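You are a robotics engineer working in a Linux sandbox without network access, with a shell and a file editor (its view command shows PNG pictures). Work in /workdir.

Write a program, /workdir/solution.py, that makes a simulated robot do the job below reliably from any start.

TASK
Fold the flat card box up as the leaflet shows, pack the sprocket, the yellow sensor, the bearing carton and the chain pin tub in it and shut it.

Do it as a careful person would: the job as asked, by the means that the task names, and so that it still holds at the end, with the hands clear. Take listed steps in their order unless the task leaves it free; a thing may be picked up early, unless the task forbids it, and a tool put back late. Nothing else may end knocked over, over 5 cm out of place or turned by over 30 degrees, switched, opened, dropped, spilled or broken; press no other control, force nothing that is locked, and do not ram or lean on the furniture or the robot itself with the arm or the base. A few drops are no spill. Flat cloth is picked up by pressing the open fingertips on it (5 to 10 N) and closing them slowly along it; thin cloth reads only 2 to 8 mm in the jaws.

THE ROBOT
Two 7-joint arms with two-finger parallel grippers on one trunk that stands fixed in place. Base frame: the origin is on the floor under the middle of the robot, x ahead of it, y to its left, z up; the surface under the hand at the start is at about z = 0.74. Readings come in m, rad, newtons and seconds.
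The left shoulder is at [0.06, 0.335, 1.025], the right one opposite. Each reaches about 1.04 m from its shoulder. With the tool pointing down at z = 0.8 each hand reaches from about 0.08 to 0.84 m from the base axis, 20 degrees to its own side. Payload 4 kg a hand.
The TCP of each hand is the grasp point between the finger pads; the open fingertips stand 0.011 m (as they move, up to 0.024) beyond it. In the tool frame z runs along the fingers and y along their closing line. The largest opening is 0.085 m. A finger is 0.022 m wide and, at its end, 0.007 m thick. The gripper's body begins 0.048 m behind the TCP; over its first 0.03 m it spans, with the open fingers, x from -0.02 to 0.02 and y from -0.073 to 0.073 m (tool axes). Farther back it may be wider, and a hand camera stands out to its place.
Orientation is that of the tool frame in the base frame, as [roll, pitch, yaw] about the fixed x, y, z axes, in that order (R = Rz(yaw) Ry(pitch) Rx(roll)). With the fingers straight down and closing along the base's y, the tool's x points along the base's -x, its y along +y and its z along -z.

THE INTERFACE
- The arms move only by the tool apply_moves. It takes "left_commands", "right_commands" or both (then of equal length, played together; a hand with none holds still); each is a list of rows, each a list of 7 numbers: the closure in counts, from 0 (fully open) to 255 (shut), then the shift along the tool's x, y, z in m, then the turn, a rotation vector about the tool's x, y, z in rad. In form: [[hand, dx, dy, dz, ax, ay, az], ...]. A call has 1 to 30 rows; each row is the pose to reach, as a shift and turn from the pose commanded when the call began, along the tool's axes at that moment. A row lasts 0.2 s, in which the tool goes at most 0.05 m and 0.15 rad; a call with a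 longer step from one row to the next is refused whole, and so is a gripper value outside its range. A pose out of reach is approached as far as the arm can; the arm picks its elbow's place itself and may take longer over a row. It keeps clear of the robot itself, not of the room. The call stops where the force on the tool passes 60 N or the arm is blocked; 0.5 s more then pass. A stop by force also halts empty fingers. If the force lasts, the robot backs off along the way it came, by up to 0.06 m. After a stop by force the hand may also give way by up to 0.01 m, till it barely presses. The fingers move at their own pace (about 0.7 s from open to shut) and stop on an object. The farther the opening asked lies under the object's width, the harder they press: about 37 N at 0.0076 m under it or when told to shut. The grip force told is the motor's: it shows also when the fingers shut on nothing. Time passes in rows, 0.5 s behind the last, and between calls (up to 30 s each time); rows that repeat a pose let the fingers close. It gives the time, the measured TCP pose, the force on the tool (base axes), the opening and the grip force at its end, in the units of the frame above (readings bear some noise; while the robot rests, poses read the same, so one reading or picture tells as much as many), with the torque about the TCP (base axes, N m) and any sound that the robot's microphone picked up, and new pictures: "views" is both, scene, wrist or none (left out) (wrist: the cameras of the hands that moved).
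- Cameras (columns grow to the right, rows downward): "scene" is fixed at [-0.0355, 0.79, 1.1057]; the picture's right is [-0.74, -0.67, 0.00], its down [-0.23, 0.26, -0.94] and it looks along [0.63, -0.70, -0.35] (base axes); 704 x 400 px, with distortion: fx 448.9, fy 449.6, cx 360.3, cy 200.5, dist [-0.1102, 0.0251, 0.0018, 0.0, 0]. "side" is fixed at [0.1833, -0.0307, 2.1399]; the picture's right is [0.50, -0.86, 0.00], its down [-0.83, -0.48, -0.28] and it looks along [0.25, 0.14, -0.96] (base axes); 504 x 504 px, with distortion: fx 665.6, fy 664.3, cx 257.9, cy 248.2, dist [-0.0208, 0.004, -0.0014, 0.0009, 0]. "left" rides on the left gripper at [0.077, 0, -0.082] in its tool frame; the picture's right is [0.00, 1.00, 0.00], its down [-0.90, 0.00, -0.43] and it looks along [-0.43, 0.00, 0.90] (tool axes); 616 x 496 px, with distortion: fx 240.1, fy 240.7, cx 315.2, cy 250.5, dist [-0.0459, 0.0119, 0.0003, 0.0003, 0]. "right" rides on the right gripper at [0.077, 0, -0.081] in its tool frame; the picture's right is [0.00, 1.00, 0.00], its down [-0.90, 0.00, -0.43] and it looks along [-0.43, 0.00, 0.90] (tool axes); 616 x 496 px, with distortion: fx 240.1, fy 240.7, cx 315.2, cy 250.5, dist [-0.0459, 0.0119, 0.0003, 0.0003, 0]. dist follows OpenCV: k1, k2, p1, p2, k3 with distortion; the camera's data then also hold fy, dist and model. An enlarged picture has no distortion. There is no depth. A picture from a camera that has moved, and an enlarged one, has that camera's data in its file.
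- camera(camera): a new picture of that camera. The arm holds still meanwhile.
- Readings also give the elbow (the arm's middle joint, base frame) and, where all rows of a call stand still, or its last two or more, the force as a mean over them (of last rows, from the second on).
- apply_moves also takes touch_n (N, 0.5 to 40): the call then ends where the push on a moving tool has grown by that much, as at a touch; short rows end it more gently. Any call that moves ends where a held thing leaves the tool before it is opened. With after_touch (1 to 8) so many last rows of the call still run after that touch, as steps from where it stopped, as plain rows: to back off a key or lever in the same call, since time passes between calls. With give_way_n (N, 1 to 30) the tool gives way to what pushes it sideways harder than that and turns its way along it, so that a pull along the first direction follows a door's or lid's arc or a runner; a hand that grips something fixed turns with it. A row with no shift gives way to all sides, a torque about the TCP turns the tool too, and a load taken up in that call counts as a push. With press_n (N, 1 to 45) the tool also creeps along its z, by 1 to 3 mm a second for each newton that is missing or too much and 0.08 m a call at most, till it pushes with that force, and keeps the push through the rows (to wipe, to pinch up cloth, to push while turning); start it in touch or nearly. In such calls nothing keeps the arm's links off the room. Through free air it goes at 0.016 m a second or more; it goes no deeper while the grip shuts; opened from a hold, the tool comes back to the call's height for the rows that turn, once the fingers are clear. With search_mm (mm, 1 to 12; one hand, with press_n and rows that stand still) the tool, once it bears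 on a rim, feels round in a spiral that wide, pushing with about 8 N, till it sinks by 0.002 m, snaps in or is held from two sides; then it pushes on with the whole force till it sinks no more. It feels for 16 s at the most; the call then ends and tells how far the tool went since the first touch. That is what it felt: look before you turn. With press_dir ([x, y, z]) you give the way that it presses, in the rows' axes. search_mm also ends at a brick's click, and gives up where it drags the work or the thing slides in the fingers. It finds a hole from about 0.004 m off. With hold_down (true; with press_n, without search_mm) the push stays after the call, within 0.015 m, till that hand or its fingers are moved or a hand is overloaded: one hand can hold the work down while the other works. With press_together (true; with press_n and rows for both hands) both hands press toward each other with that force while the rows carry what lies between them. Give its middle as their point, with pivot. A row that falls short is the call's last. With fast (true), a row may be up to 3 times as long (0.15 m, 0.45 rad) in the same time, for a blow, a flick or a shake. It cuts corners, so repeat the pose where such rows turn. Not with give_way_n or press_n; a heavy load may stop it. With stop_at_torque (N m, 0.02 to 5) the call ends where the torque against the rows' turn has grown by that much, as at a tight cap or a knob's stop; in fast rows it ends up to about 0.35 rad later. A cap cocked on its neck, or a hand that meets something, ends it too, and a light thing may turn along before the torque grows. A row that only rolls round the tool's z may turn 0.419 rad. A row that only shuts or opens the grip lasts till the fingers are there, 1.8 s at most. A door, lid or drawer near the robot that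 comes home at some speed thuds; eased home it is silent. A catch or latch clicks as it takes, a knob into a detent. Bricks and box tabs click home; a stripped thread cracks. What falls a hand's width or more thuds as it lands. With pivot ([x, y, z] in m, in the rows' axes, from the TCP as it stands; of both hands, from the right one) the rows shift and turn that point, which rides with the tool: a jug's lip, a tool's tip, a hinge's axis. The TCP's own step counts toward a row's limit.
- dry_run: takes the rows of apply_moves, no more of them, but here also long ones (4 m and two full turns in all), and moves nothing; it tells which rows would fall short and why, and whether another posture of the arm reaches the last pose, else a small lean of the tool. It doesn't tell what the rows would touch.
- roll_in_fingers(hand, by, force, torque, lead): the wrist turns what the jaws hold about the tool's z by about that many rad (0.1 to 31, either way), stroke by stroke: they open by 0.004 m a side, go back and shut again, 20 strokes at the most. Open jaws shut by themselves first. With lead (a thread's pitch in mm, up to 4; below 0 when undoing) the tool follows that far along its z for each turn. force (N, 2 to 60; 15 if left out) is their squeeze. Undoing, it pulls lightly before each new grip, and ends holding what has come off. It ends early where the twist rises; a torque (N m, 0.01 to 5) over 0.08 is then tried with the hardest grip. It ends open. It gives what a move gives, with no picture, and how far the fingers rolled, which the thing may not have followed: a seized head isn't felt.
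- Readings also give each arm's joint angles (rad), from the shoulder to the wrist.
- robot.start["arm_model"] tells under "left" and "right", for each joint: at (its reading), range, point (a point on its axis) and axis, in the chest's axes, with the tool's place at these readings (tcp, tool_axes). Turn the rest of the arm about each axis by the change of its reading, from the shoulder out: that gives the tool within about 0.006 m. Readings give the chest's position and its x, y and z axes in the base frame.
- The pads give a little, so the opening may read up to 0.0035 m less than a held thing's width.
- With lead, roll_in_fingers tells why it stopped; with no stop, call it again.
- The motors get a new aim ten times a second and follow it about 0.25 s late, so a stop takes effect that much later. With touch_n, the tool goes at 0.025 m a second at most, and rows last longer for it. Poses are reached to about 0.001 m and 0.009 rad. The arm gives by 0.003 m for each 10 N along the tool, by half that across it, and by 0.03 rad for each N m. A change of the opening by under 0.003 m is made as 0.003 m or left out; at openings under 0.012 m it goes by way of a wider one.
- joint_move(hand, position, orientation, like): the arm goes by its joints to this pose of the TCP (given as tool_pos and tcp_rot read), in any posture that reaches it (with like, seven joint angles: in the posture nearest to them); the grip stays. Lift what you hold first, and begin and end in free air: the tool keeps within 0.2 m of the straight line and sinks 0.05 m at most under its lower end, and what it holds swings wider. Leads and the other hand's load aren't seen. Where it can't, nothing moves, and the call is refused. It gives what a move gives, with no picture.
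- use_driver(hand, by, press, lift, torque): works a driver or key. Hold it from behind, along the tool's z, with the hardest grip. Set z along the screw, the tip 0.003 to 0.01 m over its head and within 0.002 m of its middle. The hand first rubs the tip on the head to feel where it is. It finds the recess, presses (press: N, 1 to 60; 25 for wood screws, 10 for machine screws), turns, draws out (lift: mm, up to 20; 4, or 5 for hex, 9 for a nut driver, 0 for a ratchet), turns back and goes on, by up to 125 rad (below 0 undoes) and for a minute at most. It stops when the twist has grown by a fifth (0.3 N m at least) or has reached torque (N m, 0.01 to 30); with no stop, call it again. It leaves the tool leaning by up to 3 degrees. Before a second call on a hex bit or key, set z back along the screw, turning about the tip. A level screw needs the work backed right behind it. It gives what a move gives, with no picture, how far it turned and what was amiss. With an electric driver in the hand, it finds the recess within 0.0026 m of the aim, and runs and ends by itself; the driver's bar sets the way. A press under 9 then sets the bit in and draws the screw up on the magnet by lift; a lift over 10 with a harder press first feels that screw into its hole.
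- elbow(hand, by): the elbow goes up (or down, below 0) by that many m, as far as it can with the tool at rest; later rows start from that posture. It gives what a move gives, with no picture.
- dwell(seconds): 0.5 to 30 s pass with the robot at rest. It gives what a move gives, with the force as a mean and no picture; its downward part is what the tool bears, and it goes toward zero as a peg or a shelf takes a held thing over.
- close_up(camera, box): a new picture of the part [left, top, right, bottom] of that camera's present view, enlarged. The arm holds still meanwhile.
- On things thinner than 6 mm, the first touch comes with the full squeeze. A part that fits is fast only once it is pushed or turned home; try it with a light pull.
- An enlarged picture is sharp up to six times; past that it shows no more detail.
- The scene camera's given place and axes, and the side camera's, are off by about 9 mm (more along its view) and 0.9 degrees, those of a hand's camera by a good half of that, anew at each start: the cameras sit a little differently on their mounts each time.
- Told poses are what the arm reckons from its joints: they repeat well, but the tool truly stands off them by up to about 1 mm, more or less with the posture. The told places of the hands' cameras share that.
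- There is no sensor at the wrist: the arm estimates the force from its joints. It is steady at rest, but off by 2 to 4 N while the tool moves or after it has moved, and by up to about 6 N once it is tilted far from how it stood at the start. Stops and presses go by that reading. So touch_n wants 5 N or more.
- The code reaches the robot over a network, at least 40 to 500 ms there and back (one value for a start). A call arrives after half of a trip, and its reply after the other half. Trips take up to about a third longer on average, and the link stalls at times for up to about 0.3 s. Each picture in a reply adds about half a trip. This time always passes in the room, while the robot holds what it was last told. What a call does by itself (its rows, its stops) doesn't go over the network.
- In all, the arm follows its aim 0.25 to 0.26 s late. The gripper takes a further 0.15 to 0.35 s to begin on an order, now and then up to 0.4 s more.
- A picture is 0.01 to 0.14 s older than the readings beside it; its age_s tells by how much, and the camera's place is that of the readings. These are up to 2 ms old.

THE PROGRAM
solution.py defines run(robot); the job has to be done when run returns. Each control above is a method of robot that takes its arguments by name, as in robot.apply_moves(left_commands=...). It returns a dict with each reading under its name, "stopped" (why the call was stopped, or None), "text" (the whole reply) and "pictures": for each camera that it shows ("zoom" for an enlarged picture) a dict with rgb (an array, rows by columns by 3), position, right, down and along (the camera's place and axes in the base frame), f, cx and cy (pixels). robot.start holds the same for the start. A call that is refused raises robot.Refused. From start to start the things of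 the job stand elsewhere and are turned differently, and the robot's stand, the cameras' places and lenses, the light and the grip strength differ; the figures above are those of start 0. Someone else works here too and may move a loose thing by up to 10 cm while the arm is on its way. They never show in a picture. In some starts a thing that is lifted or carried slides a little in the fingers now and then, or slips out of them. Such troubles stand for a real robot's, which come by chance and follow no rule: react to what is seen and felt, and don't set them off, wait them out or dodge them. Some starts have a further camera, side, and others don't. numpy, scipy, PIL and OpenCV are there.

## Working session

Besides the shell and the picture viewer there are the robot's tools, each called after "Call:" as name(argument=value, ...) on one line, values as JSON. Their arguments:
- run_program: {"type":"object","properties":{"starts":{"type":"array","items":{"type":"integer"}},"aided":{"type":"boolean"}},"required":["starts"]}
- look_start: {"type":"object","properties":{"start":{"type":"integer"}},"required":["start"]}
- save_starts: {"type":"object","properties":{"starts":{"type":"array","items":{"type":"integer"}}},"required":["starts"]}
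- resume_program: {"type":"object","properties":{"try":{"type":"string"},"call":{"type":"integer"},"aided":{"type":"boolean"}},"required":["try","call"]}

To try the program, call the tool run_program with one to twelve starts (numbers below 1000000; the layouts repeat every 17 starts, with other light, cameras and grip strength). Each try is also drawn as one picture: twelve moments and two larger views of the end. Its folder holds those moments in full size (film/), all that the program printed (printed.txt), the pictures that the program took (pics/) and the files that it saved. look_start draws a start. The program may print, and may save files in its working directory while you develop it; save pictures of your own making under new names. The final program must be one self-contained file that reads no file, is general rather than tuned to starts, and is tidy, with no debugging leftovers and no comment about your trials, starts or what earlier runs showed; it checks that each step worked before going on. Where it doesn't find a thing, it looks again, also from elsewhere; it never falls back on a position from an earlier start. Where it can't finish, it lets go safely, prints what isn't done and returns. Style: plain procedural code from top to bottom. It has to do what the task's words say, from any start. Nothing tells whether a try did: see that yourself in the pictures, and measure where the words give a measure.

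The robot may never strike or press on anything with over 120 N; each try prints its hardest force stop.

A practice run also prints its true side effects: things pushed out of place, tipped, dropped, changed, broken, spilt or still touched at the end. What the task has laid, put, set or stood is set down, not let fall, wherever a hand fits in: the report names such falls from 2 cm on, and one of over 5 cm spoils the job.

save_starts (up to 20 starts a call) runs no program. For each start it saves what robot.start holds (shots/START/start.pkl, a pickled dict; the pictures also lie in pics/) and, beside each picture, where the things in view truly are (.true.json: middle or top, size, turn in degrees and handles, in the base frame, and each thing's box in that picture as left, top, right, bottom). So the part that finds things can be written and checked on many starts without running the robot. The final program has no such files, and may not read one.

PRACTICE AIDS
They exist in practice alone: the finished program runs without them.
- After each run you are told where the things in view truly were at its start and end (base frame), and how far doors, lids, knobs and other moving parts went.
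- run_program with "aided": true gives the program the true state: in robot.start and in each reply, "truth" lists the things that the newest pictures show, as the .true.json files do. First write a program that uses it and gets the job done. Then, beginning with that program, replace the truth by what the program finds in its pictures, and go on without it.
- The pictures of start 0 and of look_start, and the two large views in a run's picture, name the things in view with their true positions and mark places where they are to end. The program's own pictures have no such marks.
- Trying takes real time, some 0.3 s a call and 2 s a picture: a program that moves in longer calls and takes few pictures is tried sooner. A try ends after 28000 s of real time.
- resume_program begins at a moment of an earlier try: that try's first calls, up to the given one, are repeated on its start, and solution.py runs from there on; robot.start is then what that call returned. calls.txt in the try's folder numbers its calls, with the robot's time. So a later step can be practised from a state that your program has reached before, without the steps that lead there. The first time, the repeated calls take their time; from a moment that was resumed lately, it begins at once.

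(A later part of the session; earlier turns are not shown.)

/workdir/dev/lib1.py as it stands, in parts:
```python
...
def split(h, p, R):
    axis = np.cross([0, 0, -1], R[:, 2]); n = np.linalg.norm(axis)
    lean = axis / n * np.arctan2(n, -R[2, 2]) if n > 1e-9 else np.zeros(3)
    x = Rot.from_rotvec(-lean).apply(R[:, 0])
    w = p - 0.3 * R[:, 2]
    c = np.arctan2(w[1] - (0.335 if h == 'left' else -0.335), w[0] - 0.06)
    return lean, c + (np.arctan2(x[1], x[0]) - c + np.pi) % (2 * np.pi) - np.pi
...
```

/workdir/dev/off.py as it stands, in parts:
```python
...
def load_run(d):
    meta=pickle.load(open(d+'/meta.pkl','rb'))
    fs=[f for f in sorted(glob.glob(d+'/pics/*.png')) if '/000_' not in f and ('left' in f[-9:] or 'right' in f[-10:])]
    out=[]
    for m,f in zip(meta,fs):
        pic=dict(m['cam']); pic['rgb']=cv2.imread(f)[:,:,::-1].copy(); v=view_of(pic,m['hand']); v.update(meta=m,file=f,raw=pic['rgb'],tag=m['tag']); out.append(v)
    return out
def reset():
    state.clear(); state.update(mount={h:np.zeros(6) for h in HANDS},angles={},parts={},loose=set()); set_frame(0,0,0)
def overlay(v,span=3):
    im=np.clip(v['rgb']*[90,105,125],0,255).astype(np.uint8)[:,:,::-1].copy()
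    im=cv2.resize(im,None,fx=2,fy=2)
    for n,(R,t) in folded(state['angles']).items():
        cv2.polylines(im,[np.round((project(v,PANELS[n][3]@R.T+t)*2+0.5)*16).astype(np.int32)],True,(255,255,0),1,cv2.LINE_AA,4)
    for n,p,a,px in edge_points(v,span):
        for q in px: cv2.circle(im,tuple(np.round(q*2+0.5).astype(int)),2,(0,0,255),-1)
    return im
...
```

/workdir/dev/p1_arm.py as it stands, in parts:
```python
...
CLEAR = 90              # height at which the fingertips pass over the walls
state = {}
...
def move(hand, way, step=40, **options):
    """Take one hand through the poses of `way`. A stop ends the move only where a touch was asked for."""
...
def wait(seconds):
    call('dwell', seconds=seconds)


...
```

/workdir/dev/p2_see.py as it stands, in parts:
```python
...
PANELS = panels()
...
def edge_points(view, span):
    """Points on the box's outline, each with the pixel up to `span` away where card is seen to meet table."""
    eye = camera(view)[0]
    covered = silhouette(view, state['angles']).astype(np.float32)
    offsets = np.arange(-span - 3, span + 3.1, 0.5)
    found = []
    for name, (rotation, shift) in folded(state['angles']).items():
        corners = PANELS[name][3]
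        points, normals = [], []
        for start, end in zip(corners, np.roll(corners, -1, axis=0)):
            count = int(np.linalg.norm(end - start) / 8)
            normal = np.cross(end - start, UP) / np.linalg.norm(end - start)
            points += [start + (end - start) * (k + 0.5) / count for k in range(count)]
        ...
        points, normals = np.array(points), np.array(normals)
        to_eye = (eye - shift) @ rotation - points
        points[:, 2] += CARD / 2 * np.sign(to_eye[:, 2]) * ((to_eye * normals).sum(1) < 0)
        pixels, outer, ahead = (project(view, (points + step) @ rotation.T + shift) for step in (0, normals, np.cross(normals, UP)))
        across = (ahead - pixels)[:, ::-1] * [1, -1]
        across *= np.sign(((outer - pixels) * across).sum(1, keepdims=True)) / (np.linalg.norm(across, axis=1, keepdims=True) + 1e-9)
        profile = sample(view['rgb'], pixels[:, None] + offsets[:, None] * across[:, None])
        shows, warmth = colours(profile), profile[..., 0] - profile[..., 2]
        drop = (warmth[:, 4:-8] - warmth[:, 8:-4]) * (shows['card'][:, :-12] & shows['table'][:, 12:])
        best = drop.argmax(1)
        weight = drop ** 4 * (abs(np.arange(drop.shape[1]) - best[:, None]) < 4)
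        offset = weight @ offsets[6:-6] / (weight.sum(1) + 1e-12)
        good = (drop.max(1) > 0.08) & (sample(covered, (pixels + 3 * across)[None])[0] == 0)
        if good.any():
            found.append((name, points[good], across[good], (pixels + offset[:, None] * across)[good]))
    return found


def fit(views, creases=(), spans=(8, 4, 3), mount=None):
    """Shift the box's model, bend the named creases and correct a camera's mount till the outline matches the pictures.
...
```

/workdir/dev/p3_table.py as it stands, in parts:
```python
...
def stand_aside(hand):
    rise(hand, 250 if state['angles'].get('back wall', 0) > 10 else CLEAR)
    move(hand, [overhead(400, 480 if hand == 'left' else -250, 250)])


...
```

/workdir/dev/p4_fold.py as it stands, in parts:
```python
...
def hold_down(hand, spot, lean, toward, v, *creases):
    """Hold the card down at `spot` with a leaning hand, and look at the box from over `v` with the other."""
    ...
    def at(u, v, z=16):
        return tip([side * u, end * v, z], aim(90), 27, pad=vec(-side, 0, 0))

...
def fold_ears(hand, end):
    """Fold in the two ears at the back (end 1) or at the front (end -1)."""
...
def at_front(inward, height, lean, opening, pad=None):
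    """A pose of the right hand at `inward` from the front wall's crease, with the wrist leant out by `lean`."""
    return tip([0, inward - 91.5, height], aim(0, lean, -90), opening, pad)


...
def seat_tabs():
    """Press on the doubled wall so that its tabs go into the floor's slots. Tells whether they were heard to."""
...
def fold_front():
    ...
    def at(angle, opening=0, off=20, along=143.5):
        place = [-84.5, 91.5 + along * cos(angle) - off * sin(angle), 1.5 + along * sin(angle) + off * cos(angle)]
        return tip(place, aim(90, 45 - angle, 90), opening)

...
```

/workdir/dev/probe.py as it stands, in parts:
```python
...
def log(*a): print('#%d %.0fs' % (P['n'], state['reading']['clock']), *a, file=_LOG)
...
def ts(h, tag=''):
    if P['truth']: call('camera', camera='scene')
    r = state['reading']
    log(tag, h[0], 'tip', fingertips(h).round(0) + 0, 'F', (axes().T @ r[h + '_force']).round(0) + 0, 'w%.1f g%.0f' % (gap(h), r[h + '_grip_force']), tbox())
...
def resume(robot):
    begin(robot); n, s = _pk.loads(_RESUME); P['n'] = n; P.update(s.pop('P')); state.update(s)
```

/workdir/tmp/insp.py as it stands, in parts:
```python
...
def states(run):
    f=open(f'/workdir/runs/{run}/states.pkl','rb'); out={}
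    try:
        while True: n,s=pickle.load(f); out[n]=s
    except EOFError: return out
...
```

```bash
cd /workdir && cat dev/p4_fold.py
```

```text
# ---------------------------------------------------------------- folding

def other(hand):
    return HANDS[1 - HANDS.index(hand)]


def hold_down(hand, spot, lean, toward, v, *creases):
    """Hold the card down at `spot` with a leaning hand, and look at the box from over `v` with the other."""
    state['hold'] = hand, spot, lean, toward, v
    rotation = aim(0, lean, toward)
    for _ in range(TRIES):
        rise(hand)
        move(hand, [tip([*spot, CLEAR], rotation), tip([*spot, 12], rotation)])
        press(hand, 40, -UP, [shifted(hand)] * 4, hold_down=True)
        if inspect(other(hand), v, *creases):
            return
    raise RuntimeError('the box is not where the hands expect it')


def measure(*creases):
    """Look at the held box again and return the smallest angle of the named creases."""
    if not inspect(other(state['hold'][0]), state['hold'][-1], *creases):
        hold_down(*state['hold'], *creases)
    return min(state['angles'][crease] for crease in creases)


def on_flap(flap, distance, height):
    """The pose with the tip of the outer finger's pad at `distance` out from a flap's crease and at `height`."""
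    crease, out, _, opening, lean = flap
    return tip(crease + distance * out + height * UP, aim(90 * abs(out[0]), lean, heading(out)), opening, pad=-out)


def lift_edge(hand, flap, angle):
    """Press a rubber pad against the edge of a flat flap and take it up by `angle`, so that it stays a little open."""
    _, out, width, _, _ = flap
    move(hand, [on_flap(flap, width + 7, CLEAR), on_flap(flap, width + 7, 5)])
    move(hand, [on_flap(flap, width + 7, -1), on_flap(flap, width + 2, 0), on_flap(flap, width - 4.5, 0)], step=4)
    arc = [shifted(hand, width * (sin(a) * UP - (1 - cos(a)) * out)) for a in np.arange(3, angle + 1, 3)]
    press(hand, 15, -out, [shifted(hand)] * 6 + arc)
    wait(1.5)
    move(hand, [on_flap(flap, width + 12, width * sin(angle))])
    sync(hand)


def push_over(hand, flap, angle, seconds):
    """Get under the edge of a flap that stands a little open and bend it to `angle` for a while, as card springs back."""
    width = flap[2]
    radius = width - 9
    move(hand, [on_flap(flap, width + 12, CLEAR), on_flap(flap, width + 12, 15), on_flap(flap, width + 12, 2)])
    up = [on_flap(flap, width * cos(a) - 1, np.clip(width * sin(a) - 10, 2, radius)) for a in range(15, 80, 10)]
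    over = [on_flap(flap, radius * cos(a) + 1.5 * sin(a), 1.5 + radius * sin(a) - 1.5 * cos(a)) for a in np.linspace(85, angle, 6)]
    move(hand, up + over, step=12)
    ts(hand, 'over %s' % to_box(over[-1][0] + finger_length(56) * over[-1][1][:, 2]).round(0)); ts(other(hand))
    wait(seconds)
    ts(hand, 'held')
    move(hand, over[::-1] + [on_flap(flap, 20, radius), on_flap(flap, 20, CLEAR)], step=20)


def fold_flap(name, along, width, hold, over, seconds, least):
    """Stand a flap up with the left hand while the right one holds the card down beside it."""
    _, crease, out, _ = PANELS[name]
    flap = (vec(crease[0], crease[1] + along, 0), out, width, 56, 6)
    stand_aside('left')
    hold_down('right', *hold, np.clip(flap[0][1] + 25, 60, 270), name)
    for attempt in range(TRIES):
        if state['angles'][name] < least - 20:
            lift_edge('left', flap, 39)
            measure(name)
        push_over('left', flap, over + 3 * attempt, seconds)
        if measure(name) >= least:
            return
    raise RuntimeError(f'the {name} does not stay up')


def fold_ear(hand, side, end):
    """Sweep an ear in with the inner finger and run on along the wall, which bends the ear right back."""
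    def at(u, v, z=16):
        return tip([side * u, end * v, z], aim(90), 27, pad=vec(-side, 0, 0))

    move(hand, [at(155, 135, CLEAR), at(155, 135, 30), at(155, 135)])
    move(hand, [at(103, 128), at(103, 74), at(97.5, 58), at(97.5, 38)], step=12)
    wait(2.5)
    move(hand, [at(101, 60), at(101, 104), at(101, 112, 30), at(101, 112, CLEAR)], step=20)


def fold_ears(hand, end):
    """Fold in the two ears at the back (end 1) or at the front (end -1)."""
    ears = {side: f'{name} {"back" if end > 0 else "front"} ear' for side, name in ((-1, 'near'), (1, 'far'))}
    stand_aside(hand)
    hold_down(other(hand), (0, -115 * end), 30, -90 * end, 50 * end)
    for _ in range(TRIES):
        for side, ear in ears.items():
            if state['angles'].get(ear, 0) < 70:
                fold_ear(hand, side, end)
                state['angles'][ear] = 86
        if measure(*ears.values()) >= 70:
            return
    raise RuntimeError('the ears do not stay folded in')


def at_front(inward, height, lean, opening, pad=None):
    """A pose of the right hand at `inward` from the front wall's crease, with the wrist leant out by `lean`."""
    return tip([0, inward - 91.5, height], aim(0, lean, -90), opening, pad)


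def raise_front():
    """Lift the front flap, pinch it by its upper part and carry it up, which bends all three of its creases."""
    hand, inward = 'right', vec(0, 1, 0)
    lift_edge(hand, (vec(0, -141, 0), -inward, 50.5, 42, 8), 51)
    measure('wall top')
    move(hand, [at_front(-112, CLEAR, 8, 42, inward), at_front(-112, 20, 8, 42, inward), at_front(-112, 6, 8, 42, inward)])
    move(hand, [at_front(-98, 6, 8, 42, inward), at_front(-88, 18, 8, 42, inward), at_front(-72, 29, 0, 42, inward)], step=12)
    ts(hand, 'pushed')
    move(hand, [at_front(-51, 27, 0, 0)] * 6)
    ts(hand, 'pinch')
    way = []
    for part in np.linspace(0, 1, 12)[1:]:
        wall, top, lean = 5 + 83 * part, 40 * part - 25, 20 * part
        way.append(at_front(-47.8 * cos(wall) + 7 * sin(top) + 15 * sin(lean),
                            1.5 + 47.8 * sin(wall) + 7 * cos(top) + 15 * cos(lean), -lean, 0))
    move(hand, way)
    ts(hand, 'carried')
    pinched = gap(hand) > 1
    wait(6)
    move(hand, [shifted(hand, opening=42)] * 4 + [at_front(-30, 75, 0, 42), at_front(-35, 115, 0, 42), at_front(-110, 115, 15, 42)], step=25)
    sync(hand)
    return pinched


def roll_front():
    """Roll the inner wall over the ears and squeeze it home between the fingers. Tells whether the two walls met."""
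    hand, outward = 'right', vec(0, -1, 0)
    move(hand, [at_front(-90, 110, 15, 52, outward), at_front(-90, 70, 15, 52, outward)])
    move(hand, [at_front(*place, 15, 52, outward) for place in ((-60, 70), (-30, 82), (-10, 90), (10, 88), (28, 76), (38, 62), (41, 50))], step=12)
    ts(hand, 'over')
    move(hand, [at_front(44, 38, 15, 48, outward)] * 3 + [at_front(41, 29, 10, 44, outward)] * 3 + [at_front(35, 21, 5, 37, outward)] * 6
         + [at_front(13, 15, 0, 29)] * 6 + [at_front(8.5, 16, 0, 20)] * 6 + [at_front(3.5, 17, 0, 0)] * 6, step=8)
    ts(hand, 'shut')
    for most in (12, 16, 20):
        if gap(hand) > 12:
            move(hand, [at_front(8, 17, lean, 0) for lean in range(4, most + 1, 4) for _ in range(6)])
            move(hand, [at_front(4, 17, lean, 0) for lean in (most / 2, 0) for _ in range(6)])
            ts(hand, 'rocked')
    met = 6 < gap(hand) <= 12
    move(hand, [at_front(3.5, 17, 0, 30)] * 4 + [at_front(3.5, CLEAR, 0, 30)])
    return met


def seat_tabs():
    """Press on the doubled wall so that its tabs go into the floor's slots. Tells whether they were heard to."""
    move('right', [tip([0, -86.5, CLEAR], aim())] * 4 + [tip([0, -86.5, 56], aim())])
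    reply = press('right', 30, -UP, [shifted('right')] * 10)
    ts('right', 'seat')
    rise('right')
    return 'click' in reply['text']


def fold_front():
    stand_aside('right')
    hold_down('left', (0, 55), 22, 90, -90)
    ts('right', 'front'); p = raise_front(); ts('right', 'raised %s' % p)
    p = roll_front(); ts('right', 'rolled %s' % p)
    p = seat_tabs(); log(p)
    state['angles'].update({'front wall': 90, 'wall top': 80, 'inner wall': 100, 'near side': 90, 'far side': 90,
                            'near front ear': 90, 'far front ear': 90, 'near back ear': 86, 'far back ear': 86})
    state['loose'].clear()
    inspect('right', -50, 'front wall')
    state['loose'].clear()


def raise_lid():
    """Carry the lid up by its near wing, which bends the back wall's crease and leaves the lid half open."""
    def at(angle, opening=0, off=20, along=143.5):
        place = [-84.5, 91.5 + along * cos(angle) - off * sin(angle), 1.5 + along * sin(angle) + off * cos(angle)]
        return tip(place, aim(90, 45 - angle, 90), opening)

    hand = 'left'
    for _ in range(TRIES):
        hold_down('right', (55, 5), 20, -90, 200)
        move(hand, [at(0, 30, 90, 200), at(0, 30)])
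        move(hand, [at(0)] * 5)
        ts(hand, 'pinch')
        move(hand, [at(angle) for angle in range(4, 85, 4)])
        ts(hand, 'carry')
        wait(8)
        move(hand, [at(angle) for angle in (70, 60, 50, 42)] + [at(42, 30)] * 4 + [at(42, 30, 75)])
        sync(hand)
        rise(hand, 250)
        state['loose'].add('lid')
        if inspect(hand, 170, 'back wall', height=260) and state['angles']['back wall'] > 22:
            return
    raise RuntimeError('the lid does not stay up')


def fold_box():
    fold_flap('near side', 10, 48, ((60, 0), 40, -70), 153, 15, 83)
    fold_flap('far side', 10, 48, ((-55, 0), 40, -90), 153, 15, 83)
    fold_ears('left', 1)
    fold_ears('right', -1)
    fold_front()
    raise RuntimeError('dev stop')
    fold_flap('near wing', 235, 40, ((55, 220), 40, -100), 162, 12, 88)
    fold_flap('far wing', 235, 40, ((-50, 220), 40, -100), 162, 12, 88)
    fold_flap('tuck', 0, 40, ((0, 190), 35, -100), 115, 8, 55)
    stand_aside('left')
    raise_lid()


# ---------------------------------------------------------------- packing and shutting

# for each part: where it goes in the box, and a spin of the hand that leaves room for the fingers there
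LAYOUT = {'sprocket': ((-39, -34), -45), 'yellow sensor': ((40, -38), 0),
          'bearing carton': ((-34, 40), 90), 'chain pin tub': ((40, 38), -45)}


def pack():
    stand_aside('left')
    for name, (spot, spin) in LAYOUT.items():
        if not any(inspect('right', -30) and carry(name, vec(*spot, 0), spin, 65, CARD) for _ in range(TRIES)):
            raise RuntimeError(f'the {name} is not in the box')


def behind_lid(angle, radius=120):
    """The left fingers against the back of the lid, which is bent by `angle` from the upright back wall."""
    return tip([0, 102.5 - radius * sin(angle) + 1.5 * cos(angle), 49.5 + radius * cos(angle) + 1.5 * sin(angle)], aim(90))


def on_tuck(gape, bend, radius=33):
    """The right fingers against the tuck, bent by `bend`, while the lid is `gape` short of shut."""
    v = 91.5 - 170.5 * cos(gape) - radius * cos(bend - gape) - 1.5 * sin(bend - gape)
    z = 49.5 + 170.5 * sin(gape) - radius * sin(bend - gape) + 1.5 * cos(bend - gape)
    return tip([0, v - 3.3, z + 5.6], aim(0, 60, -90))


def shut_lid():
    """The left hand swings the lid over while the right one first backs the box and then steers the tuck in."""
    low = aim(0, 60, -90)
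    move('right', [tip([0, -125, CLEAR], low), tip([0, -125, 33], low), tip([0, -97.5, 33], low)])
    rise('left', 220)
    move('left', [tip([0, 335, 220], aim(90)), tip([0, 335, 50], aim(90))])
    move('left', [tip([0, 103.5 + 218 * cos(a), 218 * sin(a) - 50 + a / 5], aim(90)) for a in range(25, 91, 5)], step=20)
    move('left', [behind_lid(a, np.interp(a, [0, 60], [140, 120])) for a in range(5, 69, 7)], step=12)
    ts('left', 'shut 68')
    move('right', [shifted('right', (0, -25, 5)), tip([0, -125, 88], low)])
    move('right', [on_tuck(22, bend) for bend in range(50, 103, 13)], step=8)
    ts('right', 'tuck')
    gapes = np.linspace(22, 12, 8)
    play({'left': [behind_lid(90 - gape) for gape in gapes],
          'right': [on_tuck(gape, 102, np.interp(gape, [12, 22], [27, 33])) for gape in gapes]})
    ts('right', 'in')
    move('right', [shifted('right', (0, -40, 10))], step=8)
    move('left', [behind_lid(angle) for angle in (82, 86, 90)], step=4)
    ts('left', 'down')
    wait(5)
    move('left', [shifted('left', 60 * UP)], step=10)


def shut_box():
    for _ in range(TRIES):
        inspect('right', -30, height=260)
        shut_lid()
        stand_aside('right')
        state['angles'].update({'back wall': 88, 'tuck': 87})
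        state['loose'].clear()
        rise('left', 250)
        wait(5)
        if inspect('left', 0, 'lid', height=260) and state['angles']['lid'] > 88:
            stand_aside('left')
            return
    raise RuntimeError('the lid does not stay shut')
```

```bash
cd /workdir && cat dev/probe.py && cat dev/r1.py && cat dev/off.py && cat tmp/insp.py && ls dev tmp | head -120
```

```text
# ================================================================ DEV PROBE
import pickle as _pk, time as _tm
np.set_printoptions(precision=1, suppress=True, linewidth=200)
_LOG = open('log.txt', 'w', buffering=1)
P = {'n': 0, 'truth': {}, 'fresh': {}, 'pics': []}
def log(*a): print('#%d %.0fs' % (P['n'], state['reading']['clock']), *a, file=_LOG)
_call0 = call
_ST = open('states.pkl', 'wb', buffering=0)
def _dump(): _pk.dump((P['n'], {k: v for k, v in state.items() if k not in ('robot',)} | {'reading': {k: v for k, v in state['reading'].items() if k not in ('pictures', 'arm_model', 'truth')}} | {'P': {k: P[k] for k in ('truth', 'fresh')}}), _ST)
def play(poses, _play=play, **options):
    _dump(); P['in'] = 1
    return _play(poses, **options)
def call(control, **arguments):
    if not P.pop('in', 0): _dump()
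    r = _call0(control, **arguments)
    P['n'] += 1
    for t in r.get('truth') or []:
        n = t['name'].replace('flat card box ', ''); P['truth'][n] = t; P['fresh'][n] = P['n']
    extra = [l for l in r['text'].split('\n') if l.strip() and not l.startswith(('left_', 'right_', 'left joints', 'right joints', 'chest', 'clock', 'truth'))]
    if extra and control not in ('camera', 'close_up'): log('   says:', ' '.join(extra).replace('the commanded pose is now the measured one', '')[:150])
    if control == 'camera' and arguments['camera'] in HANDS:
        h = arguments['camera']
        P['pics'].append(dict(tag='', n=P['n'], hand=h, truth=dict(P['truth']), fresh=dict(P['fresh']), cam={k: v for k, v in r['pictures'][h].items() if k != 'rgb'},
                              state={k: _pk.loads(_pk.dumps(state[k])) for k in ('frame', 'angles', 'mount', 'parts')}))
        _pk.dump(P['pics'], open('meta.pkl', 'wb'))
    return r
def _tn(n): return {'tuck': 'lid flap', 'floor': 'flat card box'}.get(n, n.replace('near', 'left').replace('far', 'right').replace(' wing', ' lid wing'))
def _ab(n): return ''.join(w[0] for w in n.split()).upper() if ' ' in n else n
def tbox():
    T = P['truth']; new = lambda n: P['fresh'].get(n, -9) >= P['n'] - 1
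    if not T: return ''
    b = T.get('flat card box'); e = '?'
    if new('flat card box'): e = '%s y%.1f' % (to_box(1000 * vec(*b['centre']))[:2].round(0) + 0, b['yaw'] - state['frame'][2])
    ch = ''
    for n in PANELS:
        t = T.get(_tn(n))
        if t and 'now' in t and abs(t['now'] - P.setdefault('last', {}).get(n, 0)) > 0.7: P['last'][n] = t['now']; ch += ' %s=%.1f' % (_ab(n), t['now'])
    return 'err' + e + ' true:' + ch
def ts(h, tag=''):
    if P['truth']: call('camera', camera='scene')
    r = state['reading']
    log(tag, h[0], 'tip', fingertips(h).round(0) + 0, 'F', (axes().T @ r[h + '_force']).round(0) + 0, 'w%.1f g%.0f' % (gap(h), r[h + '_grip_force']), tbox())
def _wrap(name, fmt):
    f = globals().get(name)
    if f is None: return
    def g(*a, **k):
        try: r = f(*a, **k)
        except RuntimeError as e: log(name, 'RAISED', e); raise
        log(name, fmt(r, *a, **k)); return r
    globals()[name] = g
def _perr(n):
    t = P['truth'].get(n)
    return '' if not t else 'vis err %s tilt %s' % ((state['parts'][n][0] - 1000 * vec(*t['centre']))[:2].round(0) + 0, t['tilt'])
_wrap('inspect', lambda r, h, v, *c, **k: '%s %s %s %s %s' % (h[0], 'ok' if r else 'LOST', state['frame'], ' '.join('%s~%.1f' % (_ab(n), state['angles'][n]) for n in c), tbox()))
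_wrap('calibrate', lambda r, h, v: '%s %s %s %s %s' % (h[0], r, state['frame'], state['mount'][h], tbox()))
_wrap('survey', lambda r, *a: '%s %s' % (state['frame'], {n[:3]: p[0][:2].round().tolist() for n, p in state['parts'].items()}))
_wrap('work_place', lambda r, *a: r)
_wrap('pick', lambda r, n, h: '%s %s w%.1f g%.0f %s' % (n, r, gap('right'), state['reading']['right_grip_force'], _perr(n)))
_wrap('carry', lambda r, n, spot, *a, **k: '%s %s to %s off %s %s' % (n, r, to_base(spot)[:2].round(), (to_box(state['parts'][n][0]) - spot)[:2].round(0) + 0, _perr(n)))
def resume(robot):
    begin(robot); n, s = _pk.loads(_RESUME); P['n'] = n; P.update(s.pop('P')); state.update(s)
def run(robot):
    resume(robot)
    try:
        flap = (vec(-91.5, 10, 0), vec(-1, 0, 0), 48, 56, 6); state['hold'] = 'right', (60, 0), 40, -70, 60
        push_over('left', flap, 151, 15); measure('near side')
        fold_flap('far side', 10, 48, ((-55, 0), 40, -90), 153, 15, 83)
        fold_ears('left', 1)
        fold_ears('right', -1)
        fold_front()
    except RuntimeError as e: log('FAILED', e)
import sys,glob,json,pickle,time
exec(open('/workdir/dev/p1_arm.py').read()); exec(open('/workdir/dev/p2_see.py').read())
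np.set_printoptions(precision=1,suppress=True,linewidth=200)
def view_of(pic,hand):
    global call
    call=lambda *a,**k:{'pictures':{hand:pic}}
    return look(hand)
def load_run(d):
    meta=pickle.load(open(d+'/meta.pkl','rb'))
    fs=[f for f in sorted(glob.glob(d+'/pics/*.png')) if '/000_' not in f and ('left' in f[-9:] or 'right' in f[-10:])]
    out=[]
    for m,f in zip(meta,fs):
        pic=dict(m['cam']); pic['rgb']=cv2.imread(f)[:,:,::-1].copy(); v=view_of(pic,m['hand']); v.update(meta=m,file=f,raw=pic['rgb'],tag=m['tag']); out.append(v)
    return out
def reset():
    state.clear(); state.update(mount={h:np.zeros(6) for h in HANDS},angles={},parts={},loose=set()); set_frame(0,0,0)
def overlay(v,span=3):
    im=np.clip(v['rgb']*[90,105,125],0,255).astype(np.uint8)[:,:,::-1].copy()
    im=cv2.resize(im,None,fx=2,fy=2)
    for n,(R,t) in folded(state['angles']).items():
        cv2.polylines(im,[np.round((project(v,PANELS[n][3]@R.T+t)*2+0.5)*16).astype(np.int32)],True,(255,255,0),1,cv2.LINE_AA,4)
    for n,p,a,px in edge_points(v,span):
        for q in px: cv2.circle(im,tuple(np.round(q*2+0.5).astype(int)),2,(0,0,255),-1)
    return im
def true_frame(T):
    a,b=[],[]
    for n,(par,cr,out,ol) in PANELS.items():
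        tn={'tuck':'lid flap','floor':'flat card box'}.get(n,n.replace('near','left').replace('far','right').replace(' wing',' lid wing'))
        t=T.get(tn)
        if not t or abs(t.get('now',0))>0.5: continue
        if n in ('front wall','back wall','near side','far side','lid','tuck','wall top','inner wall'): a.append(cr[:2]); b.append(t['pivot'][:2])
        if n=='floor': a.append([0,0]); b.append(t['centre'][:2])
    a=np.array(a); b=1000*np.array(b); ca,cb=a-a.mean(0),b-b.mean(0)
    yaw=np.degrees(np.arctan2((ca[:,0]*cb[:,1]-ca[:,1]*cb[:,0]).sum(),(ca*cb).sum()))
    return np.r_[b.mean(0)-turn(UP,yaw)[:2,:2]@a.mean(0),yaw]
# insp.py run call [creases...] : redo an inspect offline
exec(open('/workdir/dev/off.py').read())
def states(run):
    f=open(f'/workdir/runs/{run}/states.pkl','rb'); out={}
    try:
        while True: n,s=pickle.load(f); out[n]=s
    except EOFError: return out
if __name__=='__main__':
    run=sys.argv[1]; V=load_run('/workdir/runs/'+run); ST=states(run); ims=[]
    for n in sys.argv[2].split(','):
        v=[v for v in V if v['meta']['n']==int(n)][0]; reset(); state.update(ST[int(n)-1]); creases=sys.argv[3:]
        state['loose']|=set(creases); print({k:round(a) for k,a in state['angles'].items()})
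        for spans in ((8,4),(4,3)):
            for c in creases: state['angles'][c]=likeliest_angle(v,c,range(0,112,4))
            k=fit([v],sorted(state['loose']),spans)
        print(k,misplaced(v),state['frame'],{k:round(a) for k,a in state['angles'].items()})
        ims.append(cv2.resize(overlay(v)[:760],None,fx=0.65,fy=0.65,interpolation=cv2.INTER_AREA))
    cv2.imwrite('/workdir/tmp/m.png',np.hstack(ims))
dev:
c1.py
e1.py
e2.py
e3.py
e4.py
e5.py
fold1.py
fold2.py
fold3.py
fold4.py
kin.py
lay.py
lib0.py
lib1.py
off.py
ortho.py
p1_arm.py
p2_see.py
p3_table.py
p4_fold.py
probe.py
r1.py

tmp:
a.png
col.py
col2.py
insp.py
k1.py
k2.py
lay.png
log.txt
m.png
m_left.jpg
m_right.jpg
m_scene.jpg
m_side.jpg
ob.png
of.png
om.png
t1.py
t2.py
t3.py
```

```bash
cd /workdir && sed -i 's/for m,f in zip(meta,fs):/for m,f in zip(meta,fs[-len(meta):]):/' dev/off.py && ./lg 041 | tail -40 && ls runs/041_start22/pics | tail -30 && python3 tmp/insp.py 041_start22 151
```

```text
== runs/041_start22
#88 156s over [-30 10 25] l tip [-33 10 30] F [-6 1 13] w57.5 g4 err[1 0] y0.5 true: NS=139.8 NFE=-8.8 NBE=-8.8
#89 156s r tip [60 2 6] F [0 -2 39] w0.0 g29 err[1 0] y0.5 true: NS=140.8 NFE=-11.6 NBE=-11.6
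#91 172s held l tip [-31 10 28] F [-4 0 10] w57.2 g3 err[1 0] y0.5 true: NS=142.9 NFE=-19.1 NBE=-19.1
#94 178s inspect l ok [489.9 127.8 0.4] NS~84.0 err[1 -1] y0.6 true: NS=85.2 NFE=-7.4 NBE=-7.4
#101 189s inspect l ok [485.4 125.4 0 ] FS~-0.9 err[1 0] y-0.0 true:
#109 207s inspect l ok [485.3 126.3 0.2] FS~24.1 err[1 0] y-0.2 true: FS=20.6
#112 215s over [30 10 23] l tip [35 10 30] F [6 1 9] w57.2 g4 err[1 1] y-0.2 true: FS=138.0 FFE=-5.6 FBE=-5.6
#113 215s r tip [-50 4 5] F [-2 -6 39] w0.0 g28 err[1 1] y-0.2 true: FFE=-6.6 FBE=-6.5
#115 230s held l tip [34 10 29] F [5 1 8] w57.2 g4 err[1 1] y-0.2 true: FS=140.4 FFE=-12.2 FBE=-12.2
#118 236s inspect l ok [485.6 127.5 0.2] FS~82.8 err[0 -1] y-0.2 true: FS=83.6 FFE=-1.0 FBE=-1.0
#121 244s over [29 10 22] l tip [34 10 29] F [5 2 12] w57.5 g4 err[0 -1] y-0.2 true: FS=139.8 FFE=-9.2 FBE=-9.1
#122 244s r tip [-50 3 5] F [-1 -5 38] w0.0 g29 err[0 -1] y-0.2 true: FFE=-10.8 FBE=-10.8
#124 260s held l tip [33 10 27] F [4 2 10] w57.2 g3 err[0 -1] y-0.2 true: FS=143.3 FFE=-20.2 FBE=-20.2
#127 265s inspect l ok [486 128.4 0.2] FS~85.2 err[1 -1] y-0.2 true: FS=85.4 FFE=-8.1 FBE=-8.1
#134 277s inspect l ok [486.2 127 0.2] err[1 -1] y-0.2 true: WT=0.8
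#144 305s inspect l ok [486.9 127.5 0.2] NBE~91.3 FBE~100.0 err[0 -1] y-0.2 true: NS=80.4 NBE=90.1 FS=80.8 FBE=89.9
#163 334s survey [486.1 126.7 0.1] {'spr': [424, -248], 'bea': [565, -199], 'cha': [328, -222], 'yel': [389, -350]}
#163 334s inspect r LOST [486.1 126.7 0.1] err[1 -1] y-0.1 true:
#179 358s survey [486.2 126.7 0.1] {'spr': [424, -248], 'bea': [565, -200], 'cha': [328, -222], 'yel': [388, -350]}
#179 358s inspect r LOST [486.2 126.7 0.1] err[1 -1] y-0.1 true:
#195 380s survey [485.9 126.8 0.1] {'spr': [423, -248], 'bea': [565, -199], 'cha': [327, -221], 'yel': [388, -351]}
#195 380s inspect r LOST [485.9 126.8 0.1] err[1 -1] y-0.1 true:
#211 404s survey [486.1 127 0.1] {'spr': [423, -248], 'bea': [565, -199], 'cha': [327, -222], 'yel': [388, -350]}
#211 404s inspect r LOST [486.1 127 0.1] err[1 -1] y-0.1 true:
#211 404s FAILED the box is not where the hands expect it
203_right.json
203_right.png
209_left.json
209_left.png
211_right.json
211_right.png
213_left.json
213_left.png
215_right.json
215_right.png
220_right.json
220_right.png
226_left.json
226_left.png
228_right.json
228_right.png
230_left.json
230_left.png
233_right.json
233_right.png
237_right.json
237_right.png
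243_left.json
243_left.png
245_right.json
245_right.png
248_left.json
248_left.png
250_right.json
250_right.png
{'near side': 80, 'far side': 79, 'near back ear': 91, 'far back ear': 100}
91 True [486.1 126.4   0.4] {'near side': 79, 'far side': 68, 'near back ear': 85, 'far back ear': 92}
```

View /workdir/tmp/m.png

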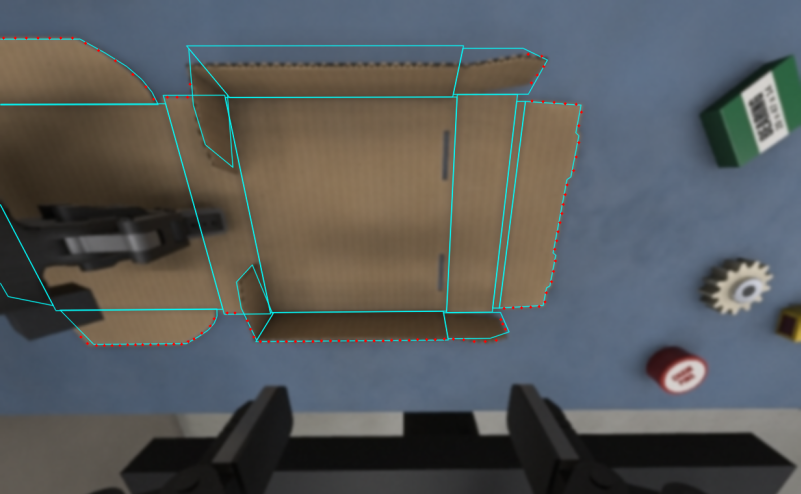

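```bash
cd /workdir && cat > tmp/t4.py <<'E'
exec(open('/workdir/tmp/insp.py').read().split("if __name__")[0])
run='041_start22'; V=load_run('/workdir/runs/'+run); ST=states(run); ims=[]
v=[v for v in V if v['meta']['n']==151][0]; reset(); state.update(ST[150])
print(state['angles'],state['loose'],state['frame'])
im=overlay(v,8); cv2.imwrite('/workdir/tmp/m.png',cv2.resize(im[:560,150:1000],None,fx=1.4,fy=1.4))
for n,p,a,px in edge_points(v,8): print(n,len(p))
E
python3 tmp/t4.py
```

```text
{'near side': np.float64(79.75188574324812), 'far side': np.float64(79.41708336388423), 'near back ear': np.float64(91.29811751176186), 'far back ear': np.float64(100.0)} {'near back ear', 'far back ear', 'near side', 'far side'} [486.9 127.5   0.2]
inner wall 28
back wall 6
lid 1
near side 22
near front ear 10
near back ear 3
near wing 19
far side 11
far front ear 3
far back ear 1
far wing 13
```

View /workdir/tmp/m.png

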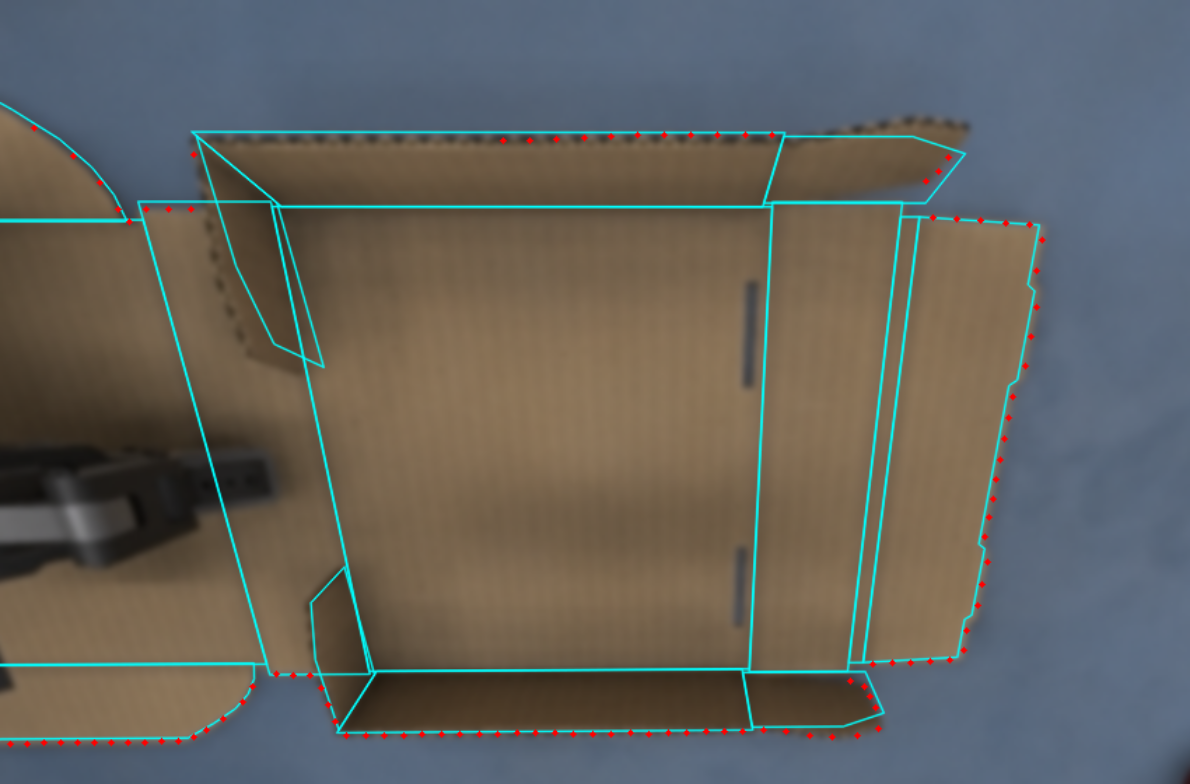

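```bash
cd /workdir && cat > tmp/t4.py <<'E'
exec(open('/workdir/tmp/insp.py').read().split("if __name__")[0])
run='041_start22'; V=load_run('/workdir/runs/'+run); ST=states(run); ims=[]
v=[v for v in V if v['meta']['n']==151][0]; reset(); state.update(ST[150])
for s in (8,4,4,3):
    print([(n,len(p)) for n,p,a,px in edge_points(v,s) if 'far' in n])
    k=fit([v],sorted(state['loose']),(s,)); print(s,k,state['frame'],{k:round(a,1) for k,a in state['angles'].items()})
reset(); state.update(states(run)[150])
for s in (8,4,4,3):
    k=fit([v],sorted(state['loose']|{'near front ear','far front ear'}),(s,)); print(s,k,state['frame'],{k:round(a,1) for k,a in state['angles'].items()})
E
python3 tmp/t4.py | sed 's/np.float64//g'
```

```text
[('far side', 11), ('far front ear', 3), ('far back ear', 1), ('far wing', 13)]
8 99 [486.  127.    0.4] {'near side': (79.0), 'far side': (79.7), 'near back ear': (87.1), 'far back ear': (97.8)}
[('far front ear', 2), ('far back ear', 2), ('far wing', 13)]
4 91 [486.1 126.5   0.4] {'near side': (79.1), 'far side': (69.2), 'near back ear': (85.4), 'far back ear': (83.5)}
[('far front ear', 3), ('far back ear', 2), ('far wing', 13)]
4 90 [486.1 126.5   0.4] {'near side': (79.1), 'far side': (65.3), 'near back ear': (85.0), 'far back ear': (90.4)}
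[('far front ear', 4), ('far back ear', 2), ('far wing', 13)]
3 91 [486.1 126.4   0.4] {'near side': (79.1), 'far side': (67.8), 'near back ear': (84.9), 'far back ear': (90.3)}
8 109 [486.1 126.7   0.4] {'near side': (79.3), 'far side': (79.8), 'near back ear': (86.1), 'far back ear': (97.9), 'far front ear': (-7.5), 'near front ear': (-7.9)}
4 117 [486.1 126.4   0.4] {'near side': (79.2), 'far side': (80.8), 'near back ear': (84.7), 'far back ear': (84.6), 'far front ear': (-8.3), 'near front ear': (-8.0)}
4 121 [486.1 126.3   0.4] {'near side': (79.3), 'far side': (80.7), 'near back ear': (84.3), 'far back ear': (83.5), 'far front ear': (-8.6), 'near front ear': (-8.0)}
3 118 [486.1 126.2   0.4] {'near side': (79.3), 'far side': (80.7), 'near back ear': (84.1), 'far back ear': (82.7), 'far front ear': (-8.4), 'near front ear': (-8.0)}
```

```bash
cd /workdir && python3 - <<'E'
import re
p='dev/p4_fold.py'; s=open(p).read()
s=s.replace("""    move(hand, [at(103, 128), at(103, 74), at(97.5, 58), at(97.5, 38)], step=12)
    wait(2.5)
    move(hand, [at(101, 60), at(101, 104), at(101, 112, 30), at(101, 112, CLEAR)], step=20)""",
"""    move(hand, [at(103, 128), at(103, 96), at(97.5, 88), at(97.5, 38)], step=12)
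    ts(hand, 'ear')
    wait(2.5)
    move(hand, [at(98, 104), at(98, 112, 30), at(98, 112, CLEAR)], step=20)
    ts(hand, 'ear off')""")
s=s.replace("""    stand_aside('left')
    hold_down('right', *hold, np.clip""","""    state['loose'] |= {child for child in PANELS if PANELS[child][0] == name}
    stand_aside('left')
    hold_down('right', *hold, np.clip""")
open(p,'w').write(s)
p='dev/p2_see.py'; s=open(p).read()
s=s.replace("offsets = np.arange(-span - 3, span + 3.1, 0.5)","offsets = np.arange(-span - 5, span + 3.1, 0.5)")
s=s.replace("drop = (warmth[:, 4:-8] - warmth[:, 8:-4]) * (shows['card'][:, :-12] & shows['table'][:, 12:])",
"drop = (warmth[:, 8:-8] - warmth[:, 12:-4]) * ((shows['card'][:, :-16] | shows['card'][:, 4:-12]) & shows['table'][:, 16:])")
s=s.replace("offset = weight @ offsets[6:-6]","offset = weight @ offsets[10:-6]")
open(p,'w').write(s)
E
python3 tmp/t4.py | sed 's/np.float64//g'
cat > dev/r1.py <<'E'
def run(robot):
    resume(robot)
    try:
        state['loose'] |= {'near front ear', 'far front ear', 'near back ear', 'far back ear'}
        fold_ears('left', 1)
        fold_ears('right', -1)
        fold_front()
    except RuntimeError as e: log('FAILED', e)
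E
./mk 041_start22 127
```

```text
[('far side', 11), ('far front ear', 4), ('far back ear', 1), ('far wing', 13)]
8 100 [486.1 127.    0.4] {'near side': (78.9), 'far side': (79.6), 'near back ear': (87.2), 'far back ear': (97.8)}
[('far front ear', 3), ('far back ear', 2), ('far wing', 13)]
4 92 [486.1 126.5   0.4] {'near side': (79.0), 'far side': (69.1), 'near back ear': (85.3), 'far back ear': (83.3)}
[('far front ear', 4), ('far back ear', 2), ('far wing', 13)]
4 90 [486.1 126.5   0.4] {'near side': (79.1), 'far side': (66.4), 'near back ear': (84.7), 'far back ear': (87.0)}
[('far front ear', 5), ('far back ear', 2), ('far wing', 13)]
3 90 [486.1 126.3   0.4] {'near side': (79.0), 'far side': (67.1), 'near back ear': (84.2), 'far back ear': (89.9)}
8 110 [486.1 126.7   0.4] {'near side': (79.3), 'far side': (79.8), 'near back ear': (86.0), 'far back ear': (97.9), 'far front ear': (-7.8), 'near front ear': (-8.1)}
4 109 [486.1 126.3   0.4] {'near side': (79.2), 'far side': (79.3), 'near back ear': (84.5), 'far back ear': (84.4), 'far front ear': (-8.0), 'near front ear': (-7.9)}
4 124 [486.2 126.3   0.4] {'near side': (79.2), 'far side': (80.4), 'near back ear': (83.9), 'far back ear': (82.0), 'far front ear': (-8.0), 'near front ear': (-8.2)}
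3 112 [486.1 126.2   0.4] {'near side': (79.2), 'far side': (79.4), 'near back ear': (83.8), 'far back ear': (82.0), 'far front ear': (-7.8), 'near front ear': (-8.1)}
ok
```

Call:
resume_program(try="041_start22", call=127, aided=true)

```text
start 22: the program ran to its end; ended at 422 s after 83 calls; force stops 0; side effects: spares box is still touched; picture: runs/042_start22/film.png
truly, at the start (base frame, m): flat card box middle [0.459, 0.078, 0.741], turned 40.0 degrees; sprocket middle [0.337, -0.108, 0.752], turned 111.0 degrees; flat card box inside top [0.458, 0.079, 0.743], turned 40.0 degrees; yellow sensor middle [0.39, -0.355, 0.75], turned -165.0 degrees; bearing carton middle [0.567, -0.165, 0.75], turned 2.0 degrees; chain pin tub middle [0.33, -0.222, 0.753], turned -44.0 degrees; flat card box back wall middle [0.384, 0.167, 0.741], turned to -0.0 degrees (shut 90.0, open 0.0); flat card box right side middle [0.548, 0.153, 0.741], turned to 0.0 degrees (shut 90.0, open 0.0); flat card box left side middle [0.371, 0.004, 0.741], turned to 0.0 degrees (shut 90.0, open 0.0); flat card box front wall middle [0.534, -0.01, 0.741], turned to -0.0 degrees (shut 90.0, open 0.0); flat card box right back ear middle [0.473, 0.241, 0.741], turned to 0.0 degrees (shut 90.0, open 0.0); flat card box left back ear middle [0.297, 0.092, 0.741], turned to 0.0 degrees (shut 90.0, open 0.0); flat card box wall top middle [0.551, -0.031, 0.741], turned to -0.0 degrees (shut 90.0, open 0.0); flat card box right front ear middle [0.623, 0.063, 0.741], turned to -0.0 degrees (shut 90.0, open 0.0); flat card box left front ear middle [0.447, -0.086, 0.741], turned to -0.0 degrees (shut 90.0, open 0.0); flat card box inner wall middle [0.569, -0.052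, 0.741], turned to 0.0 degrees (shut 90.0, open 0.0)
truly, at the end (base frame, m): flat card box middle [0.489, 0.125, 0.741], turned 0.0 degrees; sprocket middle [0.424, -0.25, 0.752], turned 105.0 degrees; flat card box inside top [0.489, 0.127, 0.743], turned 0.0 degrees; yellow sensor middle [0.39, -0.355, 0.75], turned -165.0 degrees; bearing carton middle [0.565, -0.201, 0.75], turned 40.0 degrees; chain pin tub middle [0.33, -0.222, 0.753], turned -44.0 degrees; flat card box back wall middle [0.489, 0.241, 0.742], turned to 0.5 degrees (shut 90.0, open 0.0); flat card box left back ear middle [0.423, 0.213, 0.767], turned to 90.1 degrees (shut 90.0, open 0.0); flat card box right back ear middle [0.556, 0.214, 0.767], turned to 89.5 degrees (shut 90.0, open 0.0); flat card box left side middle [0.396, 0.125, 0.766], turned to 85.6 degrees (shut 90.0, open 0.0); flat card box right side middle [0.583, 0.125, 0.766], turned to 85.9 degrees (shut 90.0, open 0.0); flat card box left front ear middle [0.425, 0.038, 0.768], turned to 91.8 degrees (shut 90.0, open 0.0); flat card box lid middle [0.49, 0.351, 0.742], turned to -0.5 degrees (shut 90.0, open 0.0); flat card box right front ear middle [0.553, 0.037, 0.768], turned to 90.1 degrees (shut 90.0, open 0.0); flat card box inner wall middle [0.489, 0.023, 0.798], turned to 68.5 degrees (shut 90.0, open 0.0); flat card box front wall middle [0.489, 0.019, 0.761], turned to 51.9 degrees (shut 90.0, open 0.0)
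truly, parts that move: flat card box back wall turns from 90 (shut) to 0 (open) degrees: -0 at the start, -0.6 to 0.5 on the way, 0.5 at the end; flat card box right side turns from 90 (shut) to 0 (open) degrees: 0 at the start, 0 to 143.3 on the way, 85.9 at the end; flat card box left side turns from 90 (shut) to 0 (open) degrees: 0 at the start, 0 to 142.9 on the way, 85.6 at the end; flat card box front wall turns from 90 (shut) to 0 (open) degrees: -0 at the start, -0.1 to 90.9 on the way, 51.9 at the end; flat card box right back ear turns from 90 (shut) to 0 (open) degrees: 0 at the start, -20.2 to 157 on the way, 89.5 at the end; flat card box left back ear turns from 90 (shut) to 0 (open) degrees: 0 at the start, -19.1 to 157.8 on the way, 90.1 at the end; flat card box wall top turns from 90 (shut) to 0 (open) degrees: -0 at the start, -0.2 to 58.1 on the way, 29.5 at the end; flat card box right front ear turns from 90 (shut) to 0 (open) degrees: -0 at the start, -20.2 to 158.1 on the way, 90.1 at the end
```

```bash
cd /workdir && ./lg
```

```text
== runs/042_start22
#134 277s inspect l ok [485.7 126.2 0.2] err[0 -1] y-0.2 true: NS=85.0 NFE=-7.3 NBE=-7.3 FS=85.4 FFE=-8.1 FBE=-8.1
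#137 285s ear l tip [-84 38 16] F [0 0 0] w27.3 g0 err[0 0] y-0.2 true: WT=0.8 NS=83.7 NBE=157.7
#140 291s ear off l tip [-84 112 90] F [2 -1 -1] w27.3 g0 err[1 0] y-0.2 true: NBE=90.2
#143 297s ear l tip [84 37 16] F [0 1 0] w27.3 g0 err[1 0] y-0.2 true: FBE=157.0
#146 302s ear off l tip [84 112 90] F [0 0 -1] w27.3 g0 err[1 0] y-0.2 true: NS=83.0 FBE=89.7
#148 305s inspect l ok [486.1 126.5 0.2] NBE~91.1 FBE~100.0 err[1 -1] y-0.2 true:
#155 317s inspect r ok [485.7 125.3 0.4] err[0 0] y-0.4 true:
#158 325s ear r tip [-85 -38 17] F [1 -1 -1] w26.7 g0 err[1 0] y-0.4 true: NFE=160.5
#161 330s ear off r tip [-85 -112 91] F [2 -1 -1] w26.7 g0 err[1 0] y-0.4 true: NFE=91.8
#164 336s ear r tip [83 -38 16] F [0 0 0] w26.7 g0 err[1 0] y-0.4 true: FS=86.5 FFE=158.0
#167 342s ear off r tip [84 -111 90] F [1 1 0] w26.7 g0 err[1 0] y-0.4 true: FS=85.5 FFE=90.2
#169 345s inspect r ok [486.2 125.1 0.4] NFE~93.7 FFE~108.0 err[1 0] y-0.4 true:
#176 356s inspect r ok [486.5 125.3 0.3] err[0 0] y-0.3 true:
#177 356s front r tip [-46 -91 206] F [1 1 0] w85.3 g0 err[0 0] y-0.3 true:
#185 373s inspect r ok [487.5 126.7 0.3] WT~21.8 err[0 -1] y-0.3 true: WT=9.9 IW=16.5
#188 379s pushed r tip [2 -146 31] F [1 -5 3] w43.2 g2 err[0 -2] y-0.3 true: FW=1.3 WT=24.8 IW=38.1
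#190 381s pinch r tip [1 -145 29] F [0 -3 0] w2.7 g31 err[1 -2] y-0.3 true: FW=6.7 WT=30.2 IW=53.3
#192 384s carried r tip [1 -88 73] F [0 -3 4] w3.2 g31 err[1 -2] y-0.3 true: FW=86.4 WT=10.2 IW=14.2
#195 395s raised True r tip [1 -202 116] F [1 1 0] w42.1 g0 err[1 -2] y-0.3 true: FW=48.6 WT=13.5 IW=25.8
#198 401s over r tip [0 -75 45] F [0 -1 3] w52.4 g0 err[1 -2] y-0.3 true: FW=90.9 WT=37.5 IW=57.7 NFE=94.2 FFE=97.3
#201 409s shut r tip [1 -89 19] F [1 -1 4] w9.2 g32 err[1 -2] y-0.3 true: WT=58.1 IW=121.3 NS=87.7 NFE=90.0 FS=87.7 FFE=90.0
#203 413s rolled True r tip [0 -88 90] F [0 0 -1] w30.0 g0 err[1 -2] y-0.3 true: FW=51.9 WT=29.6 IW=68.5 NS=85.6 NFE=88.6 FS=85.9 FFE=88.6
#206 418s seat r tip [0 -82 50] F [-5 -5 30] w0.0 g26 err[1 -2] y-0.3 true: FW=54.5 WT=34.6 IW=88.1 NS=90.1 NFE=100.8 FS=90.0 FFE=100.4
#208 420s False
#210 422s inspect r ok [484.3 126.3 -0.9] FW~45.3 err[5 -1] y0.9 true: FW=51.9 WT=29.5 IW=68.5 NS=85.6 NFE=91.8 FS=85.9 FFE=90.1
```

```bash
cd /workdir && cat > dev/r1.py <<'E'
def run(robot):
    resume(robot)
    try:
        h='right'
        for z in (13, 10, 7, 4):
            move(h, [at_front(3.5, z, 0, 0)]*3); ts(h, 'down %d' % z)
        move(h, [at_front(3.5, 12, 0, 0)] + [at_front(3.5, 12, 0, 30)] * 4 + [at_front(3.5, CLEAR, 0, 30)]); ts(h, 'off')
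        log(seat_tabs()); ts(h)
    except RuntimeError as e: log('FAILED', e)
E
./mk 042_start22 201
```

```text
ok
```

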